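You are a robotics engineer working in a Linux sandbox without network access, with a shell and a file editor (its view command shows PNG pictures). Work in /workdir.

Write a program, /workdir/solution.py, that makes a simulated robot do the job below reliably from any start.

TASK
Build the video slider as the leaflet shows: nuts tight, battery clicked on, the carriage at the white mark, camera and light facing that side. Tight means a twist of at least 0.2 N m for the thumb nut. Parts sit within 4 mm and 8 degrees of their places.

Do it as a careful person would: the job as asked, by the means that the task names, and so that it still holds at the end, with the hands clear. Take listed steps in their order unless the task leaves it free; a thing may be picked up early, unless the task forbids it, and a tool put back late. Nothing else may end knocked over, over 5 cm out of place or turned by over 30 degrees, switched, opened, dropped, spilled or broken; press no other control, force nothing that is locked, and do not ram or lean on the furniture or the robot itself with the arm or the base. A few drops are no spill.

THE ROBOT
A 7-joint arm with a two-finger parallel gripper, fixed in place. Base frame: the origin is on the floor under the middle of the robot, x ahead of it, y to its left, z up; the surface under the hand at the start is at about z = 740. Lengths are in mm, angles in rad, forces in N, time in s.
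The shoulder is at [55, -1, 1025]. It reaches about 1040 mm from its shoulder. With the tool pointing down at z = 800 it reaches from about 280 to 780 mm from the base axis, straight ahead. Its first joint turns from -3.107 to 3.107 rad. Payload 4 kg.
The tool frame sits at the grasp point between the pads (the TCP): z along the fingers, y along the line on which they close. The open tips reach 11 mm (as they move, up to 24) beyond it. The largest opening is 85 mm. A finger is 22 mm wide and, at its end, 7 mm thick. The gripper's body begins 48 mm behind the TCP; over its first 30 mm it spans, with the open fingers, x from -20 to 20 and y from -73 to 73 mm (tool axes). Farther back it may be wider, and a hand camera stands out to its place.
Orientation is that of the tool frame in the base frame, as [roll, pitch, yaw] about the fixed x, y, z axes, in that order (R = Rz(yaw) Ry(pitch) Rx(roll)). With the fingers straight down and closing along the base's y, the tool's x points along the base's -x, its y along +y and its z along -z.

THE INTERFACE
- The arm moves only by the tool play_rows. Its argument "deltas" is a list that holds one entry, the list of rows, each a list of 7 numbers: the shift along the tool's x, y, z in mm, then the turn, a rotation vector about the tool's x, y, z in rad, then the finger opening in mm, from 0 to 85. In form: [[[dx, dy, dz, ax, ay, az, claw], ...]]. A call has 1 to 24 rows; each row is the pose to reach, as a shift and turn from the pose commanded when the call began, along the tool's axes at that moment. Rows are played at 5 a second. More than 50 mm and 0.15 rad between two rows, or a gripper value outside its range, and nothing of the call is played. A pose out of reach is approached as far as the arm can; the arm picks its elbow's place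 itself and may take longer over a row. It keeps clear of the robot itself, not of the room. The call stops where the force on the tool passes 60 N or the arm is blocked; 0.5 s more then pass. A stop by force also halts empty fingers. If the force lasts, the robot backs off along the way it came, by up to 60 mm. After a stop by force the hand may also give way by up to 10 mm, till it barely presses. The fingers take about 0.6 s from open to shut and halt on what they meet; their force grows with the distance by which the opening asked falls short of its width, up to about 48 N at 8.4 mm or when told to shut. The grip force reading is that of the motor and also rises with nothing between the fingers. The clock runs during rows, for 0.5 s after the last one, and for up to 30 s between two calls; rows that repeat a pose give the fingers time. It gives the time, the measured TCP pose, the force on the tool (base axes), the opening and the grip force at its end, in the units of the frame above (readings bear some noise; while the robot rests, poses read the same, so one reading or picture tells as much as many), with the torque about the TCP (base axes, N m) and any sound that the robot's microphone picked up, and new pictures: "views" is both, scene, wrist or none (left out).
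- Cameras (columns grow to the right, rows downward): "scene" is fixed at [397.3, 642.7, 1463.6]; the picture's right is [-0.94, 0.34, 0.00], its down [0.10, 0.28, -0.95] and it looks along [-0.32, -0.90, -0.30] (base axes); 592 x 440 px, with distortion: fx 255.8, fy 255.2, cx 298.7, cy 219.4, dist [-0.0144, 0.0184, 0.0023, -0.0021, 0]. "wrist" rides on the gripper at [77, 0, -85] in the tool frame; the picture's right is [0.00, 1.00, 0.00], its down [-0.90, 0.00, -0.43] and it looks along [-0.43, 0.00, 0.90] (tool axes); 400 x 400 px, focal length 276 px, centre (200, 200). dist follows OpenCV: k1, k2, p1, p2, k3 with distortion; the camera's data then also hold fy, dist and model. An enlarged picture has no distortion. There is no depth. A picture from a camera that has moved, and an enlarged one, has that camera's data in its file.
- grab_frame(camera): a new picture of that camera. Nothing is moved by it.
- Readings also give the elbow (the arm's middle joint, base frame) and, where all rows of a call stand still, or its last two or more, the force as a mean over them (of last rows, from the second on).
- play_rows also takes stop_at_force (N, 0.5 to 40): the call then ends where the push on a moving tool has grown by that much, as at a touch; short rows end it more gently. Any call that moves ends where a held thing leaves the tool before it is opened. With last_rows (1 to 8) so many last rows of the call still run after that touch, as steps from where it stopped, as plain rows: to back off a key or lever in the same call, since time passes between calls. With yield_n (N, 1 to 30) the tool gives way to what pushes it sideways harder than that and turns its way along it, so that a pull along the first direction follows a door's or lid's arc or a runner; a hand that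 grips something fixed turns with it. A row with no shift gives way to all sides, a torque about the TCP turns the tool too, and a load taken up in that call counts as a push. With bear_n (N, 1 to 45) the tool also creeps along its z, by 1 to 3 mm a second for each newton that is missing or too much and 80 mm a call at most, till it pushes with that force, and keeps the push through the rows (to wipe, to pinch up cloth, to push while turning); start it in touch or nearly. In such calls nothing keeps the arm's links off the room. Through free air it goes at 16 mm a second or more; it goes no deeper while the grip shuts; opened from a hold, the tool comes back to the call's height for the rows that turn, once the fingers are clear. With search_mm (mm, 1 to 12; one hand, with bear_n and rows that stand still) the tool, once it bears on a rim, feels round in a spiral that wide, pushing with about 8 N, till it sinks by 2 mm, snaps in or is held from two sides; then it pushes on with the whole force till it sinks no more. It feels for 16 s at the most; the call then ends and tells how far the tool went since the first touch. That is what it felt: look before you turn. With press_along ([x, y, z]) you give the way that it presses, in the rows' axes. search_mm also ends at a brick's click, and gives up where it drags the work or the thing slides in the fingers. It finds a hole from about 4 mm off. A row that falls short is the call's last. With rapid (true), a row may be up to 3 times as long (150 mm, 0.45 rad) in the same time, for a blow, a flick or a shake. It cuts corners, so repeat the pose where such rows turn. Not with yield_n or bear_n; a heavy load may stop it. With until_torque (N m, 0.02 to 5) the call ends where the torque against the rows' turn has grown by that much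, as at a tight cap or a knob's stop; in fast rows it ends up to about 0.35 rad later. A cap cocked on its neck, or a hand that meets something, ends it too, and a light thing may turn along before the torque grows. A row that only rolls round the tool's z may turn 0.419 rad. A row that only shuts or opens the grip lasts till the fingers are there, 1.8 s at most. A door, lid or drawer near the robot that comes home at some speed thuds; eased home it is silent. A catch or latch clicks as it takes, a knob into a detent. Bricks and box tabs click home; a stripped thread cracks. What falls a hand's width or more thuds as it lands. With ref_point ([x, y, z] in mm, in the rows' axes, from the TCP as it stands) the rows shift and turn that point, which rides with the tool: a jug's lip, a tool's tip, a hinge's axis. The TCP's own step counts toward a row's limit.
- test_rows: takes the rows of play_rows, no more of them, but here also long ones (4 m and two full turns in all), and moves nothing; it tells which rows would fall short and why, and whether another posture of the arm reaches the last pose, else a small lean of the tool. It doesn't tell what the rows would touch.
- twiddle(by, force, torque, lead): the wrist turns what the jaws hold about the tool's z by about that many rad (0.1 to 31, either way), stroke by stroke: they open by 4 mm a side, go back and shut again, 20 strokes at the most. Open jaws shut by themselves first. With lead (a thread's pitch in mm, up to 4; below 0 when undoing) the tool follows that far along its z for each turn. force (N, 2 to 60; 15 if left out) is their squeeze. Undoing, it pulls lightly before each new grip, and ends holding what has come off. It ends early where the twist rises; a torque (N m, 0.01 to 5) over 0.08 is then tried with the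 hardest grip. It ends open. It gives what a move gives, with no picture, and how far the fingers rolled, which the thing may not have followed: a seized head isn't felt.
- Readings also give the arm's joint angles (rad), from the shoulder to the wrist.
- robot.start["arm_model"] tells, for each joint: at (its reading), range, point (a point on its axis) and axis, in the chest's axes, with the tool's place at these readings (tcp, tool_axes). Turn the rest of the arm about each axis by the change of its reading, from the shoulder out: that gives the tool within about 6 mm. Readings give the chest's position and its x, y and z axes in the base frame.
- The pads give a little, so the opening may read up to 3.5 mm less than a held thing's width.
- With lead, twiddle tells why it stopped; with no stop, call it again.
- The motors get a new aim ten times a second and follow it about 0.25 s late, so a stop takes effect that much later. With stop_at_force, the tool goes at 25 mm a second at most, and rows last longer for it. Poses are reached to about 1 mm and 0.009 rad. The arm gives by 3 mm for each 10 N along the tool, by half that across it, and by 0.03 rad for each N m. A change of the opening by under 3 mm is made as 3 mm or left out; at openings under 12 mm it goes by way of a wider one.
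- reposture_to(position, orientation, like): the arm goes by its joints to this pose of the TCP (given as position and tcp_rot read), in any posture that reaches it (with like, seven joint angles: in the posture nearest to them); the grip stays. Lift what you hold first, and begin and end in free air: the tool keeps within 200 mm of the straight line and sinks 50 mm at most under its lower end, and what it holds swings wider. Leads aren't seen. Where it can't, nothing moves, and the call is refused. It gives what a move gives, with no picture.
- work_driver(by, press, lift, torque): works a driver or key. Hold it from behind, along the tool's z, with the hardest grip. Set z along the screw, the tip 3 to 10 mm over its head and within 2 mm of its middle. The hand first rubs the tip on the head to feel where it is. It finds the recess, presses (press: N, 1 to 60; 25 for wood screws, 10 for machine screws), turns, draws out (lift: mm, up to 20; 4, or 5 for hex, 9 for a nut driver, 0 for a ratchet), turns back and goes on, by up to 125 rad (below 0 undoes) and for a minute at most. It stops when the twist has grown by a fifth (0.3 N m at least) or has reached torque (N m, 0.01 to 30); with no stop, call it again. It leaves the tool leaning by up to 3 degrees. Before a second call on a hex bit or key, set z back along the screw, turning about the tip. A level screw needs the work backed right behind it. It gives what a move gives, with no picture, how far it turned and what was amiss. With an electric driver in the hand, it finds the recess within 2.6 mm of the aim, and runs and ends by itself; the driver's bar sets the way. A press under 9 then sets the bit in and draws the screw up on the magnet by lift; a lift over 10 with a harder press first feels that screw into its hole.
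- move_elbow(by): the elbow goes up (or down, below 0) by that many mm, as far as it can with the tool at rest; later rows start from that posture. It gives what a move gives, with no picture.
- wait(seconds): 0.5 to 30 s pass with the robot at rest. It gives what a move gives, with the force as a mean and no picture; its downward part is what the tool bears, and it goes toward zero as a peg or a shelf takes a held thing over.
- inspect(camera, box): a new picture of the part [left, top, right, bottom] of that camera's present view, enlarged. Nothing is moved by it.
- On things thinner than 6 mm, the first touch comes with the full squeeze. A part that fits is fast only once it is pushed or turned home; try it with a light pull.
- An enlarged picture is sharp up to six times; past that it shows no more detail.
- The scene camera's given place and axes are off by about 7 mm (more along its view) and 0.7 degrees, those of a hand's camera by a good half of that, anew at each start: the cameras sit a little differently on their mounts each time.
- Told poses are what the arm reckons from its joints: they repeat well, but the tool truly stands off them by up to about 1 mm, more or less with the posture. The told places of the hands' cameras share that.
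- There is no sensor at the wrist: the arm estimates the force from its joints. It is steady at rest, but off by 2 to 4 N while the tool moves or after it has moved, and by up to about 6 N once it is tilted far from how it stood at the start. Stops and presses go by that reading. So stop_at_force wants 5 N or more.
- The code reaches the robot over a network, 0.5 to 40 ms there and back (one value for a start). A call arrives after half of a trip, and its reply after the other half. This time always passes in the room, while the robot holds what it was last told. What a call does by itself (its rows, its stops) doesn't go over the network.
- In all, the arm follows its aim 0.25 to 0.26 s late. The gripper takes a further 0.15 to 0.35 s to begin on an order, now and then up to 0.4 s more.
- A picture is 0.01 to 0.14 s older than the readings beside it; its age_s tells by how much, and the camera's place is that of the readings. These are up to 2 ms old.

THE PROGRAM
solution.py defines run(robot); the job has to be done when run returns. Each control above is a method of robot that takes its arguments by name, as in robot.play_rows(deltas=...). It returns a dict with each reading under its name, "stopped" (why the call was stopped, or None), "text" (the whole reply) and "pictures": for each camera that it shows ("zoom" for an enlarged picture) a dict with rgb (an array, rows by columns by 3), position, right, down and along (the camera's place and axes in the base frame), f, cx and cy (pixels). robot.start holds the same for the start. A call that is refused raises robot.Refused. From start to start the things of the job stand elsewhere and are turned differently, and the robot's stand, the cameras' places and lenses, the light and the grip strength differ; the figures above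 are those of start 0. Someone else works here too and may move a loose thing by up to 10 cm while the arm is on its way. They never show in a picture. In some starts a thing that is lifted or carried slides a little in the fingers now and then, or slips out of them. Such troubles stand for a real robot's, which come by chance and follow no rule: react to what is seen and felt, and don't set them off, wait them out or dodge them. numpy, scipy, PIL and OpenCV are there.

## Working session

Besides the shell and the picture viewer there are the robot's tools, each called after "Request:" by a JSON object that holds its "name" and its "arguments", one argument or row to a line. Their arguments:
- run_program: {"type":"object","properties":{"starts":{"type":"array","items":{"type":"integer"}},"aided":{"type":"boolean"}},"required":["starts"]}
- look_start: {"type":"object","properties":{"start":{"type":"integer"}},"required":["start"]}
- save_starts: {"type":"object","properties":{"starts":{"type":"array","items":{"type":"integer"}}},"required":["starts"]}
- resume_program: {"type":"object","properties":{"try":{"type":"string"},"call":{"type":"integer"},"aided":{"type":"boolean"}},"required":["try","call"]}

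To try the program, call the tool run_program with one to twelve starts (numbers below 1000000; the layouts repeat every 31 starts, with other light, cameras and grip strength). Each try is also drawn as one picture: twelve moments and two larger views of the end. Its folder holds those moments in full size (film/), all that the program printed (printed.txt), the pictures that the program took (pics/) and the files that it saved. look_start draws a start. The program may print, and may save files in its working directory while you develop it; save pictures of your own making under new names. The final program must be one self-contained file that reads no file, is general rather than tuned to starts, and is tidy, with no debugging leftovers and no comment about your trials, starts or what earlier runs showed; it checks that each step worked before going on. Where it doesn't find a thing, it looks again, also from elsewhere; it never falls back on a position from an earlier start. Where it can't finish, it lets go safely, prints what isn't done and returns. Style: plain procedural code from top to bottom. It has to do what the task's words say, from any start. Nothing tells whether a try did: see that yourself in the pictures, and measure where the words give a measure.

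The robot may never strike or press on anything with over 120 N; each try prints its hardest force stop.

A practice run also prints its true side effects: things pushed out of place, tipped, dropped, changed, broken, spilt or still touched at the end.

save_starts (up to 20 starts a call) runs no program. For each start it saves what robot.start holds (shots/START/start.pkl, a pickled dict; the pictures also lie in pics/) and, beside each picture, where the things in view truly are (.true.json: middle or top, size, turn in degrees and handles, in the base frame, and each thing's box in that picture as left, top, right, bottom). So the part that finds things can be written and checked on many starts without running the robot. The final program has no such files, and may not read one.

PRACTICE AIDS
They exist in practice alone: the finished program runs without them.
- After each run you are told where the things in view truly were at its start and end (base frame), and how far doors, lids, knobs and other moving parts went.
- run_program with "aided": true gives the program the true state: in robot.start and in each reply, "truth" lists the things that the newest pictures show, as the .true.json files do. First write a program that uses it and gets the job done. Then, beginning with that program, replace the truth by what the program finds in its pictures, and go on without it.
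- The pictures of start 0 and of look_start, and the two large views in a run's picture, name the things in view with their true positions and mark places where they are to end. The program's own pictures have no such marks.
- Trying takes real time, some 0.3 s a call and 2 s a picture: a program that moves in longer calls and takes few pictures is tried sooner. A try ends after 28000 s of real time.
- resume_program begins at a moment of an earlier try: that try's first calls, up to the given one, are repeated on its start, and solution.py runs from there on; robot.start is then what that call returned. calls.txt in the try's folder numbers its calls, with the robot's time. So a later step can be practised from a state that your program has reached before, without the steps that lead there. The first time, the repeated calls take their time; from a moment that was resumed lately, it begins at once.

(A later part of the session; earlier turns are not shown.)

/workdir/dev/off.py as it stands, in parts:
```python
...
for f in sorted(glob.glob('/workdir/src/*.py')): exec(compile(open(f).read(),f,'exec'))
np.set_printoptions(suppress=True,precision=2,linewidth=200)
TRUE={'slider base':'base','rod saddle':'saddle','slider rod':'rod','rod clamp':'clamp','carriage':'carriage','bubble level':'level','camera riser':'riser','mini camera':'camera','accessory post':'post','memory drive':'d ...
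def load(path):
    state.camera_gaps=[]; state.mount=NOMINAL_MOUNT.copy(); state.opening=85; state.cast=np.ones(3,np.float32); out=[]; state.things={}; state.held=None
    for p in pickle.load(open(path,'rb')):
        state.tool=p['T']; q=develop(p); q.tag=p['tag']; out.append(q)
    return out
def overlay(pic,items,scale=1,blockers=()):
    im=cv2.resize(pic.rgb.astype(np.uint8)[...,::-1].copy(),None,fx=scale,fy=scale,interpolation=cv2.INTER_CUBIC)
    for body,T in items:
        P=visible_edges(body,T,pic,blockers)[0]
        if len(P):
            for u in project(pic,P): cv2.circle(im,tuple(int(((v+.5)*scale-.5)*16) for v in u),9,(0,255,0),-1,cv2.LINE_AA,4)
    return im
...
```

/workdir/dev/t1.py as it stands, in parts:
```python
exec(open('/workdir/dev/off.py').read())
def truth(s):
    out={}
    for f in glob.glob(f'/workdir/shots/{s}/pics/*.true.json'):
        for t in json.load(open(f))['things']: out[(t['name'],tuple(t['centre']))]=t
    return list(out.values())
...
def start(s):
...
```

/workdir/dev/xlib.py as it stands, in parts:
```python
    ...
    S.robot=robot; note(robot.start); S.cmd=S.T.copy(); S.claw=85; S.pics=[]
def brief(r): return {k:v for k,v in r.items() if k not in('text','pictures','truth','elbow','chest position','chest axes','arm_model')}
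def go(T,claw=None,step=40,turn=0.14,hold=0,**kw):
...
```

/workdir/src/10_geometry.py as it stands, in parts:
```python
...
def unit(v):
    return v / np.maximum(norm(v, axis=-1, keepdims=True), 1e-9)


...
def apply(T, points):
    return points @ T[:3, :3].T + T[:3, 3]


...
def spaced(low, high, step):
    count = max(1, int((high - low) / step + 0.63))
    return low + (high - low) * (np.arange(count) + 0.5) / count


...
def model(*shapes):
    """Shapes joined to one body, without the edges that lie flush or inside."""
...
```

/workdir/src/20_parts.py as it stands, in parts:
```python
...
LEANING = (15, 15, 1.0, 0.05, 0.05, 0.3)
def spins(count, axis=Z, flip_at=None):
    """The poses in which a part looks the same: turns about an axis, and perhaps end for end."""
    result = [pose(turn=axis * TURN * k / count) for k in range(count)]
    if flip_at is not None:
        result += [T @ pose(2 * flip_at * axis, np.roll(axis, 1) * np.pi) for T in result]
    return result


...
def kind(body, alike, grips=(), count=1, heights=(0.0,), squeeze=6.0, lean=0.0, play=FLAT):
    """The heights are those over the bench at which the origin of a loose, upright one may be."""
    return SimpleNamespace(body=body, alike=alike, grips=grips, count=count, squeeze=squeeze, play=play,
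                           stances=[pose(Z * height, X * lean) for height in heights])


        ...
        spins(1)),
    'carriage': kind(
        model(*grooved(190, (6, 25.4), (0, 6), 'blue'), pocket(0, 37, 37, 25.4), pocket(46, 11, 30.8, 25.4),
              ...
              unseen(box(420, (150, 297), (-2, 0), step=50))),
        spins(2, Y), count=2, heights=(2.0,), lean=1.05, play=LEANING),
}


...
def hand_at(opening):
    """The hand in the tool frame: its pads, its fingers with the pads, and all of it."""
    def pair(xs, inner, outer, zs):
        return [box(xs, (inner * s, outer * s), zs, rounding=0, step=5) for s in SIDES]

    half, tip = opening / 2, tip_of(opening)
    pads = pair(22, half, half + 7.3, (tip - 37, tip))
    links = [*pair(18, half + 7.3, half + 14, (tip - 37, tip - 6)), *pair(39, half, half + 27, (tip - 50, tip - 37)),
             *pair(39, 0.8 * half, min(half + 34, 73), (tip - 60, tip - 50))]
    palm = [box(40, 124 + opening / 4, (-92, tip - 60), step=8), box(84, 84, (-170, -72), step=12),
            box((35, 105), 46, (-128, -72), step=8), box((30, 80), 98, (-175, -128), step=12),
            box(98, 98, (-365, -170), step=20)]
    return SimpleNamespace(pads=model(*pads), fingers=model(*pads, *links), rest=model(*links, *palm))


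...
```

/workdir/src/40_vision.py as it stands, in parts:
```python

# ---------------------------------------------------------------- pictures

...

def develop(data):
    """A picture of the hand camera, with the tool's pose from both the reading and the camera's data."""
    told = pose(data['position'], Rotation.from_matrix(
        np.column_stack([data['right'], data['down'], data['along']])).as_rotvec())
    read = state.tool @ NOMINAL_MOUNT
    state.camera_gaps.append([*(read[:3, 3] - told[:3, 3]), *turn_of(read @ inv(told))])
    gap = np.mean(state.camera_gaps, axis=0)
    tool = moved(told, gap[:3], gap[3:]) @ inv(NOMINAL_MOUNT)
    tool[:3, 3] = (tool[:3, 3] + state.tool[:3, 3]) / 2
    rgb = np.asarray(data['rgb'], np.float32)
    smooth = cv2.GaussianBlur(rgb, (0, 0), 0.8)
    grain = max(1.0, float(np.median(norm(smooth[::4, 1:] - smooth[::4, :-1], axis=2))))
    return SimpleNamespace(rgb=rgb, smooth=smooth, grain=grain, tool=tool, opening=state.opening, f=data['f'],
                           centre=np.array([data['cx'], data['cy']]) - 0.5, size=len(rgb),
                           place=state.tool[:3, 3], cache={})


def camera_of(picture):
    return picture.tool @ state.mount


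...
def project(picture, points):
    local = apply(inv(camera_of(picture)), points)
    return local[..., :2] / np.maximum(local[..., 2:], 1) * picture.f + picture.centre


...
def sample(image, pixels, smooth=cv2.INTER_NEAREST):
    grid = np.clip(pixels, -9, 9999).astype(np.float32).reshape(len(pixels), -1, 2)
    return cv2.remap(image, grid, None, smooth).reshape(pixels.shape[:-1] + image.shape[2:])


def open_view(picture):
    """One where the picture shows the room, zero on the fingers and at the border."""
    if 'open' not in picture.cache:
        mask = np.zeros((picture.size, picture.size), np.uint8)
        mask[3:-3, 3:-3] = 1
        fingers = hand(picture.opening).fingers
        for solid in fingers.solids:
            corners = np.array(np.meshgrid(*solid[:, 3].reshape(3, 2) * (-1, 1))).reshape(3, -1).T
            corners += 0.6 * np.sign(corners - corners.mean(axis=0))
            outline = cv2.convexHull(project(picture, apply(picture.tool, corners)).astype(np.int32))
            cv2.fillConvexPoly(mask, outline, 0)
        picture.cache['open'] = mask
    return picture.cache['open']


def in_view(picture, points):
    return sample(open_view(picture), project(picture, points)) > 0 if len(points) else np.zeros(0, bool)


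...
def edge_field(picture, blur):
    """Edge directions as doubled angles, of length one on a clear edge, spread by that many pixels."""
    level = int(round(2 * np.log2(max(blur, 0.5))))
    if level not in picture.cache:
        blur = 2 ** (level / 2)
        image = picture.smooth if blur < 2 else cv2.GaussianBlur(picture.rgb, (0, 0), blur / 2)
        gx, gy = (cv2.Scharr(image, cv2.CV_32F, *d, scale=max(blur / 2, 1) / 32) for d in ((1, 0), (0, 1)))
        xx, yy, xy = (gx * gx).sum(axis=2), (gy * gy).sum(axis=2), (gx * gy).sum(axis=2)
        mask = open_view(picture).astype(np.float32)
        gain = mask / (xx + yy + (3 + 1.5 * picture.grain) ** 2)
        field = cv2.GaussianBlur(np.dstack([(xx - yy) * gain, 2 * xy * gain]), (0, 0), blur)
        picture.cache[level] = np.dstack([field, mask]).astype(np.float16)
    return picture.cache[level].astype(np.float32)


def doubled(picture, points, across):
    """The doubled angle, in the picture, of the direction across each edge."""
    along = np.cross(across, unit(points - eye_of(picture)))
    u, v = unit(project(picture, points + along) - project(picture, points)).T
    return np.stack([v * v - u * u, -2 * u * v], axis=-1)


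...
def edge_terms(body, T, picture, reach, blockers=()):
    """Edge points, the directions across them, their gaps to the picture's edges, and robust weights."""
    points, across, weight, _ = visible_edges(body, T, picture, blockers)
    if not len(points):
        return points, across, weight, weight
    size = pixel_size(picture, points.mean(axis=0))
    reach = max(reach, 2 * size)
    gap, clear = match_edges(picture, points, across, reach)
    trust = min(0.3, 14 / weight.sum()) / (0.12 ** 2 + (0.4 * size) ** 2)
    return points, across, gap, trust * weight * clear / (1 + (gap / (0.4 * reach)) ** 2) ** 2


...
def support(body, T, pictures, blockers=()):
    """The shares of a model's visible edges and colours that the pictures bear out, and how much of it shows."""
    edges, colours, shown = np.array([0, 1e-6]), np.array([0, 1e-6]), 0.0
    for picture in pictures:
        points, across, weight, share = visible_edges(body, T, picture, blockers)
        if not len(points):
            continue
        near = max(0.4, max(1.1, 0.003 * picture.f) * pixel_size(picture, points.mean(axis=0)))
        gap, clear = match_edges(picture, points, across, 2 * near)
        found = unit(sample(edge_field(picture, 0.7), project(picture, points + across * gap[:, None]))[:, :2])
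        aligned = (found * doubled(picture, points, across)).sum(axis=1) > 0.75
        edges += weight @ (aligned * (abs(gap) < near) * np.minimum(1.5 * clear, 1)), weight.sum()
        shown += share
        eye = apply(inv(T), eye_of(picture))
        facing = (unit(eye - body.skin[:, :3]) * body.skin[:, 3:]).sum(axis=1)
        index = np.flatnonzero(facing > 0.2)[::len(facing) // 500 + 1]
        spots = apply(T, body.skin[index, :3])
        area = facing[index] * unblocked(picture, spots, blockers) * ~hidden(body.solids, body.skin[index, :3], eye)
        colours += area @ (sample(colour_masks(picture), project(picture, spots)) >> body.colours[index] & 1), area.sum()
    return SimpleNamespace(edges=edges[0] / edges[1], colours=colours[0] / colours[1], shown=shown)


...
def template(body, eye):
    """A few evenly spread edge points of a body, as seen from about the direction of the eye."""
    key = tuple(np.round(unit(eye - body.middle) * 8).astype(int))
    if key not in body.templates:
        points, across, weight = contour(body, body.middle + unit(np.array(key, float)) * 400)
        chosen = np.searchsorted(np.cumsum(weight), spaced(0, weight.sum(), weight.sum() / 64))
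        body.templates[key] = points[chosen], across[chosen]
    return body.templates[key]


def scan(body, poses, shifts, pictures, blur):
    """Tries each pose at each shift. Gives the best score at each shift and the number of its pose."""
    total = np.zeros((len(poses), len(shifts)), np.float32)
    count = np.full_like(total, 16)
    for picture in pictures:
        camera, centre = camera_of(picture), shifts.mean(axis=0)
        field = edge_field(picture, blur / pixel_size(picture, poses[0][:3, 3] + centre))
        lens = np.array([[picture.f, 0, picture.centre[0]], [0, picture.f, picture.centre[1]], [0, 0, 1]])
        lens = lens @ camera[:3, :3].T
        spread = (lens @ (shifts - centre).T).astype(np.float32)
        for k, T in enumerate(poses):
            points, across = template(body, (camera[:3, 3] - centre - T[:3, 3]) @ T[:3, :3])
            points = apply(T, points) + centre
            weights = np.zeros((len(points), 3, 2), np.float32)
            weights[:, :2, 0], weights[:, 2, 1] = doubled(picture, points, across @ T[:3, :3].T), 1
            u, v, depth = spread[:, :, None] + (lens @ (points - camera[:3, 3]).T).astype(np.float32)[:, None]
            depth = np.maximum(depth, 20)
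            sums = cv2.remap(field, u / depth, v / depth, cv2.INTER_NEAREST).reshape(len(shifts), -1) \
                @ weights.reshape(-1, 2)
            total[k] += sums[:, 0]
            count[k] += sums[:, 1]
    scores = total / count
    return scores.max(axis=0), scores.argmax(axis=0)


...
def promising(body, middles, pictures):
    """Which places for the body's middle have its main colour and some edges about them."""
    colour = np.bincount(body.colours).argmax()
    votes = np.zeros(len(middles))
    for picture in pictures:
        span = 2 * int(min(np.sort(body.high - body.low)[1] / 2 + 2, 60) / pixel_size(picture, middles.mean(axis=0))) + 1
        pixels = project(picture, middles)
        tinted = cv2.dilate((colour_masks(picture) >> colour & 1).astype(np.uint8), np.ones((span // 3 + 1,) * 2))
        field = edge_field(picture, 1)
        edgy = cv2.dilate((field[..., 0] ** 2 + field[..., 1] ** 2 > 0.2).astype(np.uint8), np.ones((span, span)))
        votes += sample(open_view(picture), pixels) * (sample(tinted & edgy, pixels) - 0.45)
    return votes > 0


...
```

```bash
cd /workdir && python3 - <<'E'
s=open('/workdir/src/40_vision.py').read()
s=s.replace("chosen = np.searchsorted(np.cumsum(weight), spaced(0, weight.sum(), weight.sum() / 64))","chosen = np.searchsorted(np.cumsum(weight), spaced(0, 1, 1 / 64) * weight.sum()) if len(points) else []")
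s=s.replace("""            points = apply(T, points) + centre
""","""            if not len(points):
                continue
            points = apply(T, points) + centre
""")
s=s.replace("""            sums = cv2.remap(field, u / depth, v / depth, cv2.INTER_NEAREST).reshape(len(shifts), -1) \\
                @ weights.reshape(-1, 2)
""","""            seen = cv2.remap(field, u / depth, v / depth, cv2.INTER_NEAREST).astype(np.float32)
            sums = seen.reshape(len(shifts), -1) @ weights.reshape(-1, 2) / 127
""")
s=s.replace("""        picture.cache[level] = np.dstack([field, mask]).astype(np.float16)
    return picture.cache[level].astype(np.float32)""","""        picture.cache[level] = np.round(127 * np.dstack([field, mask])).astype(np.int8)
    return picture.cache[level]""")
s=s.replace("of length one on a clear edge","of length 127 on a clear edge")
s=s.replace("image = picture.smooth if blur < 2 else cv2.GaussianBlur(picture.rgb, (0, 0), blur / 2)","image = picture.smooth if blur < 2 else cv2.GaussianBlur(picture.smooth, (0, 0), blur / 2 - 0.3)")
s=s.replace("found = unit(sample(edge_field(picture, 0.7), project(picture, points + across * gap[:, None]))[:, :2])","found = unit(sample(edge_field(picture, 1), project(picture, points + across * gap[:, None]))[:, :2] / 127)")
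s=s.replace("""        field = edge_field(picture, 1)
        edgy = cv2.dilate((field[..., 0] ** 2 + field[..., 1] ** 2 > 0.2).astype(np.uint8), np.ones((span, span)))
""","""        edgy = cv2.dilate(edge_mask(picture), np.ones((span, span)))
""")
s=s.replace('''def doubled(''','''def edge_mask(picture):
    if 'edges' not in picture.cache:
        picture.cache['edges'] = (norm(edge_field(picture, 1)[..., :2] / 127, axis=2) > 0.45).astype(np.uint8)
    return picture.cache['edges']


def doubled(''')
s=s.replace("""    rgb = np.asarray(data['rgb'], np.float32)
    smooth = cv2.GaussianBlur(rgb, (0, 0), 0.8)
""","""    smooth = cv2.GaussianBlur(np.asarray(data['rgb'], np.float32), (0, 0), 0.8)
""")
a=s.index("    return SimpleNamespace(rgb=rgb"); b=s.index("def camera_of")
s=s[:a]+'''    picture = frame(tool, data)
    picture.smooth, picture.grain, picture.place = smooth, grain, state.tool[:3, 3]
    log_picture(picture)
    return picture


'''+s[b:]
s=s.replace('''def develop(data):''','''def frame(tool, lens):
    """What the hand camera takes in with the tool at that pose: a picture without its pixels."""
    return SimpleNamespace(tool=tool, opening=state.opening, f=lens['f'], size=len(lens['rgb']), cache={},
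                           centre=np.array([lens['cx'], lens['cy']]) - 0.5, load=None)


def develop(data):''')
s=s.replace("""            cv2.fillConvexPoly(mask, outline, 0)
""","""            cv2.fillConvexPoly(mask, outline, 0)
        if picture.load is not None:
            cv2.fillConvexPoly(mask, cv2.convexHull(project(picture, picture.load).astype(np.int32)), 0)
""").replace("zero on the fingers and at the border","zero at the border, on the fingers and on a load in them")
open('/workdir/src/40_vision.py','w').write(s)
s=open('/workdir/src/20_parts.py').read()
s=s.replace("(tip - 60, tip - 50))]","(tip - 60, tip - 50)), box(76, 76, (-70, -62), step=8)]")
s=s.replace("spins(2, Y), count=2, heights=(2.0,), lean=1.05, play=LEANING),\n","spins(2, Y), count=2, heights=(2.0,), lean=1.05, play=LEANING),\n    'mast': kind(model(box(200, 200, (-800, 120), step=40)), spins(1)),\n")
open('/workdir/src/20_parts.py','w').write(s)
s=open('/workdir/dev/off.py').read()
s=s.replace("np.set_printoptions","log_picture=lambda *a:None\nnp.set_printoptions").replace("pic.rgb.astype","getattr(pic,'rgb',pic.smooth).astype")
open('/workdir/dev/off.py','w').write(s)
import pickle,numpy as np,json,glob
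for s in range(20):
    st=pickle.load(open(f'/workdir/shots/{s}/start.pkl','rb')); p=np.array(st['pictures']['scene']['position'])
    c=[t for f in glob.glob(f'shots/{s}/pics/*.true.json') for t in json.load(open(f))['things'] if t['name']=='carriage'][0]['centre']
    print(s,int(np.hypot(p[0]-60,p[1])),round(np.arctan2(p[1],p[0]-60)-np.arctan2(c[1],c[0]-60),1),st['chest position'],end=' | ')
E
(OMP_NUM_THREADS=1 python3 dev/t2.py 0,1,13 > tmp/o1.txt &  OMP_NUM_THREADS=1 python3 dev/t2.py 8,9,15 > tmp/o2.txt; wait); cat tmp/o1.txt tmp/o2.txt
```

```text
0 725 1.9 [-0.1, 0.0, 1024.8] | 1 519 -1.9 [0.0, 0.1, 1024.8] | 2 731 -0.2 [0.1, 0.0, 1024.7] | 3 603 -0.3 [0.1, -0.1, 1024.6] | 4 730 -0.3 [0.0, 0.0, 1024.8] | 5 730 -0.3 [-0.0, -0.2, 1024.7] | 6 602 0.1 [-0.1, 0.1, 1024.7] | 7 602 -0.3 [0.0, 0.1, 1024.8] | 8 524 -0.4 [0.1, 0.1, 1024.9] | 9 647 -0.7 [-0.1, 0.1, 1024.8] | 10 665 2.1 [0.0, -0.0, 1024.9] | 11 667 -0.4 [-0.1, -0.0, 1024.7] | 12 668 -0.6 [-0.2, -0.0, 1025.0] | 13 730 -0.2 [0.1, 0.1, 1024.9] | 14 647 -0.6 [-0.1, 0.1, 1024.6] | 15 599 2.0 [-0.0, -0.0, 1024.9] | 16 606 -0.2 [-0.2, -0.0, 1024.7] | 17 645 -0.8 [0.1, -0.1, 1024.9] | 18 667 -0.7 [-0.1, -0.0, 1024.9] | 19 646 -0.8 [0.1, -0.1, 1024.6] | 
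start 0 [1.01 0.97 1.02]
base 0.75 e1.3 4s; 
start 8 [1.02 0.98 1.01]
base 0.86 e0.6 4s; Traceback (most recent call last):
  File "/workdir/dev/t2.py", line 20, in <module>
    R=spot(k,k.stances,places if name not in('post','filter') else (lambda step:patch(75,step)+[t for t in state.things if t.name=='stand'][0].T[:3,3]*(1,1,0)),pics,blockers_of(),8)
  File "/workdir/src/45_spot.py", line 73, in spot
    found, T = settle(kind, T, pictures, blockers, kind.play, 12, turns)
               ~~~~~~^^^^^^^^^^^^^^^^^^^^^^^^^^^^^^^^^^^^^^^^^^^^^^^^^^^
  File "/workdir/src/45_spot.py", line 59, in settle
    found, T = max(((quality(body, U, pictures, blockers), U) for U in fits), key=first)
               ~~~^^^^^^^^^^^^^^^^^^^^^^^^^^^^^^^^^^^^^^^^^^^^^^^^^^^^^^^^^^^^^^^^^^^^^^
  File "/workdir/src/45_spot.py", line 59, in <genexpr>
    found, T = max(((quality(body, U, pictures, blockers), U) for U in fits), key=first)
                     ~~~~~~~^^^^^^^^^^^^^^^^^^^^^^^^^^^^^
  File "/workdir/src/40_vision.py", line 220, in quality
    found = support(body, T, pictures, blockers)
  File "/workdir/src/40_vision.py", line 214, in support
    colours += area @ (sample(colour_masks(picture), project(picture, spots)) >> body.colours[index] & 1), area.sum()
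                       ~~~~~~^^^^^^^^^^^^^^^^^^^^^^^^^^^^^^^^^^^^^^^^^^^^^^^^
  File "/workdir/src/40_vision.py", line 54, in sample
    grid = np.clip(pixels, -9, 9999).astype(np.float32).reshape(len(pixels), -1, 2)
ValueError: cannot reshape array of size 0 into shape (0,newaxis,2)
Traceback (most recent call last):
  File "/workdir/dev/t2.py", line 20, in <module>
    R=spot(k,k.stances,places if name not in('post','filter') else (lambda step:patch(75,step)+[t for t in state.things if t.name=='stand'][0].T[:3,3]*(1,1,0)),pics,blockers_of(),8)
  File "/workdir/src/45_spot.py", line 73, in spot
    found, T = settle(kind, T, pictures, blockers, kind.play, 12, turns)
               ~~~~~~^^^^^^^^^^^^^^^^^^^^^^^^^^^^^^^^^^^^^^^^^^^^^^^^^^^
  File "/workdir/src/45_spot.py", line 59, in settle
    found, T = max(((quality(body, U, pictures, blockers), U) for U in fits), key=first)
               ~~~^^^^^^^^^^^^^^^^^^^^^^^^^^^^^^^^^^^^^^^^^^^^^^^^^^^^^^^^^^^^^^^^^^^^^^
  File "/workdir/src/45_spot.py", line 59, in <genexpr>
    found, T = max(((quality(body, U, pictures, blockers), U) for U in fits), key=first)
                     ~~~~~~~^^^^^^^^^^^^^^^^^^^^^^^^^^^^^
  File "/workdir/src/40_vision.py", line 220, in quality
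    found = support(body, T, pictures, blockers)
  File "/workdir/src/40_vision.py", line 214, in support
    colours += area @ (sample(colour_masks(picture), project(picture, spots)) >> body.colours[index] & 1), area.sum()
                       ~~~~~~^^^^^^^^^^^^^^^^^^^^^^^^^^^^^^^^^^^^^^^^^^^^^^^^
  File "/workdir/src/40_vision.py", line 54, in sample
    grid = np.clip(pixels, -9, 9999).astype(np.float32).reshape(len(pixels), -1, 2)
ValueError: cannot reshape array of size 0 into shape (0,newaxis,2)
```

```bash
cd /workdir && python3 - <<'E'
s=open('/workdir/src/40_vision.py').read()
s=s.replace("""    grid = np.clip(pixels, -9""","""    if not pixels.size:
        return np.zeros(pixels.shape[:-1] + image.shape[2:], image.dtype)
    grid = np.clip(pixels, -9""").replace(" > 0 if len(points) else np.zeros(0, bool)"," > 0")
open('/workdir/src/40_vision.py','w').write(s)
s=open('/workdir/src/20_parts.py').read()
s=s.replace("    'mast': kind(model(box(200, 200, (-800, 120), step=40)), spins(1)),\n","")
open('/workdir/src/20_parts.py','w').write(s)
import pickle,numpy as np,cv2
ims=[]
for s in range(20):
    st=pickle.load(open(f'/workdir/shots/{s}/start.pkl','rb')); p=st['pictures']['scene']; print(s,np.round(p['position']),end=' ')
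    if s in (1,3,6,8,13,18): ims.append(cv2.resize(np.array(p['rgb'],np.uint8)[...,::-1],(480,356)))
cv2.imwrite('tmp/b.png',np.vstack([np.hstack(ims[:3]),np.hstack(ims[3:])]))
E
(OMP_NUM_THREADS=1 python3 dev/t2.py 0,1,13 > tmp/o1.txt &  OMP_NUM_THREADS=1 python3 dev/t2.py 8,9,15 > tmp/o2.txt; wait); cat tmp/o1.txt tmp/o2.txt
```

```text
0 [ 397.  643. 1464.] 1 [ 224. -493. 1304.] 2 [ 401. -647. 1458.] 3 [ 399. -499. 1458.] 4 [ 400. -647. 1298.] 5 [ 400. -646. 1298.] 6 [ 399. -498. 1458.] 7 [ 399. -499. 1458.] 8 [ 220. -500. 1458.] 9 [  53. -648. 1459.] 10 [ 224.  645. 1461.] 11 [ 223. -648. 1459.] 12 [ 223. -648. 1299.] 13 [ 399. -648. 1458.] 14 [  54. -647. 1300.] 15 [ 399.  494. 1460.] 16 [ 401. -502. 1458.] 17 [  52. -645. 1460.] 18 [ 224. -647. 1460.] 19 [  54. -647. 1300.] 
start 0 [1.01 0.97 1.02]
base 0.75 e1.3 3s; leaf 0.99 [ 652. -531.  808.] 0.05 [ 233. -321.  805.] MISS 4s; stan 0.89 [ 108. -534.  750.] 2s; rod 0.80 e1.7 0.68 e4.0 6s; wind 0.97 e1.5 1s; rise 0.80 e1.5 1s; driv 0.95 e0.7 1s; batt 0.91 [ 255. -457.  750.] 1s; leve 0.93 e1.2 1s; clam 0.88 e1.2 0.88 e1.6 2s; came 0.63 e1.4 7s; ligh 0.72 [ 260. -560.  762.] 5s; sadd 0.81 e0.7 0.75 e1.8 4s; micr 0.68 e1.5 3s; nut 0.91 [ 545. -172.  749.] 0.89 [ 626. -212.  748.] 2s; post 0.74 e0.8 0.65 e0.7 3s; filt 0.65 [  69. -549.  771.] 1s; 
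start 1 [0.99 0.98 1.03]
base 0.87 e1.6 4s; leaf 0.99 [652. 483. 808.] 0.46 [-53. 919. 806.] 3s; stan 0.92 [540.  34. 750.] 2s; rod 0.85 e1.0 0.75 e11.6 4s; wind 0.94 e1.4 1s; rise 0.87 e0.7 1s; driv 0.86 e1.2 1s; batt 0.97 [504. 190. 749.] 1s; leve 0.85 e1.1 1s; clam 0.89 e0.6 0.87 e0.6 2s; came 0.74 e1.3 6s; ligh 0.80 [645. 125. 761.] 3s; sadd 0.78 e0.6 0.82 e1.2 4s; micr 0.79 e1.5 1s; nut 0.92 [255. 549. 748.] 0.92 [186. 583. 748.] 2s; post 0.67 e0.8 0.67 e1.9 1s; filt 0.67 [536.  -4. 772.] 1s; 
start 13 [1.01 0.97 1.01]
base 0.83 e1.5 3s; leaf 0.05 [675. -62. 804.] MISS 2s; stan 0.91 [ 106. -467.  750.] 2s; rod 0.71 e12.2 0.71 e12.6 6s; wind 0.98 e1.2 1s; rise 0.81 e0.5 1s; driv 0.83 e0.3 1s; batt 0.97 [ 229. -478.  750.] 1s; leve 0.88 e0.8 1s; clam 0.89 e0.4 0.90 e0.4 2s; came 0.75 e0.3 6s; ligh 0.81 [ 200. -570.  762.] 3s; sadd 0.83 e0.3 0.86 e0.4 4s; micr 0.71 e0.5 3s; nut 0.95 [ 644. -241.  748.] 0.94 [ 469. -236.  748.] 2s; post 0.80 e1.0 0.62 e0.5 1s; filt 0.78 [  67. -467.  774.] 0s; 
start 8 [1.02 0.98 1.01]
base 0.86 e0.6 4s; leaf 0.96 [ 537. -672.  807.] 0.47 [ 525. -611.  808.] 4s; stan 0.89 [ 134. -574.  749.] 2s; rod 0.74 e0.3 0.56 e21.1 7s; wind 0.97 e0.9 1s; rise 0.82 e0.7 1s; driv 0.87 e0.8 1s; batt 0.98 [ 231. -479.  748.] 1s; leve 0.88 e0.9 1s; clam 0.89 e1.1 0.85 e1.2 2s; came 0.70 e1.2 6s; ligh 0.77 [ 225. -671.  761.] 3s; sadd 0.85 e1.1 0.83 e1.3 4s; micr 0.74 e1.0 2s; nut 0.86 [ 725. -490.  747.] 0.92 [ 649. -379.  747.] 2s; post 0.77 e1.9 0.67 e1.6 1s; filt 0.83 [  93. -572.  774.] 0s; 
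start 9 [1.01 0.98 1.01]
base 0.79 e1.1 3s; leaf 0.98 [ 574. -593.  806.] 0.95 [ 574. -593.  806.] 3s; stan 0.89 [ 198. -455.  750.] 2s; rod 0.81 e11.9 0.79 e1.4 5s; wind 0.98 e0.8 1s; rise 0.81 e1.6 1s; driv 0.80 e1.1 1s; batt 0.97 [ 287. -523.  749.] 1s; leve 0.93 e1.0 1s; clam 0.88 e2.8 0.71 e1.9 3s; came 0.69 e1.2 6s; ligh 0.73 [ 271. -627.  762.] 6s; sadd 0.69 e0.8 0.66 e1.2 8s; micr 0.69 e1.3 3s; nut 0.82 [ 662. -236.  748.] 0.70 [ 724. -206.  748.] 3s; post 0.69 e1.5 0.63 e1.3 2s; filt 0.74 [ 157. -466.  775.] 0s; 
start 15 [1.   0.98 1.02]
base 0.83 e1.0 3s; leaf 0.98 [ 557. -644.  808.] 0.06 [  39. -513.  803.] MISS 4s; stan 0.92 [  63. -587.  750.] 2s; rod 0.79 e0.5 0.77 e0.5 4s; wind 0.98 e1.1 1s; rise 0.85 e0.7 1s; driv 0.98 e1.2 1s; batt 0.94 [ 200. -514.  749.] 1s; leve 0.81 e0.7 1s; clam 0.89 e0.4 0.87 e0.5 2s; came 0.77 e1.3 3s; ligh 0.78 [ 127. -768.  762.] 3s; sadd 0.83 e1.0 0.80 e1.2 4s; micr 0.71 e1.4 3s; nut 0.93 [ 776. -412.  747.] 0.91 [ 632. -393.  747.] 2s; post 0.78 e1.4 0.73 e1.0 2s; filt 0.81 [  22. -588.  775.] 0s; 
```

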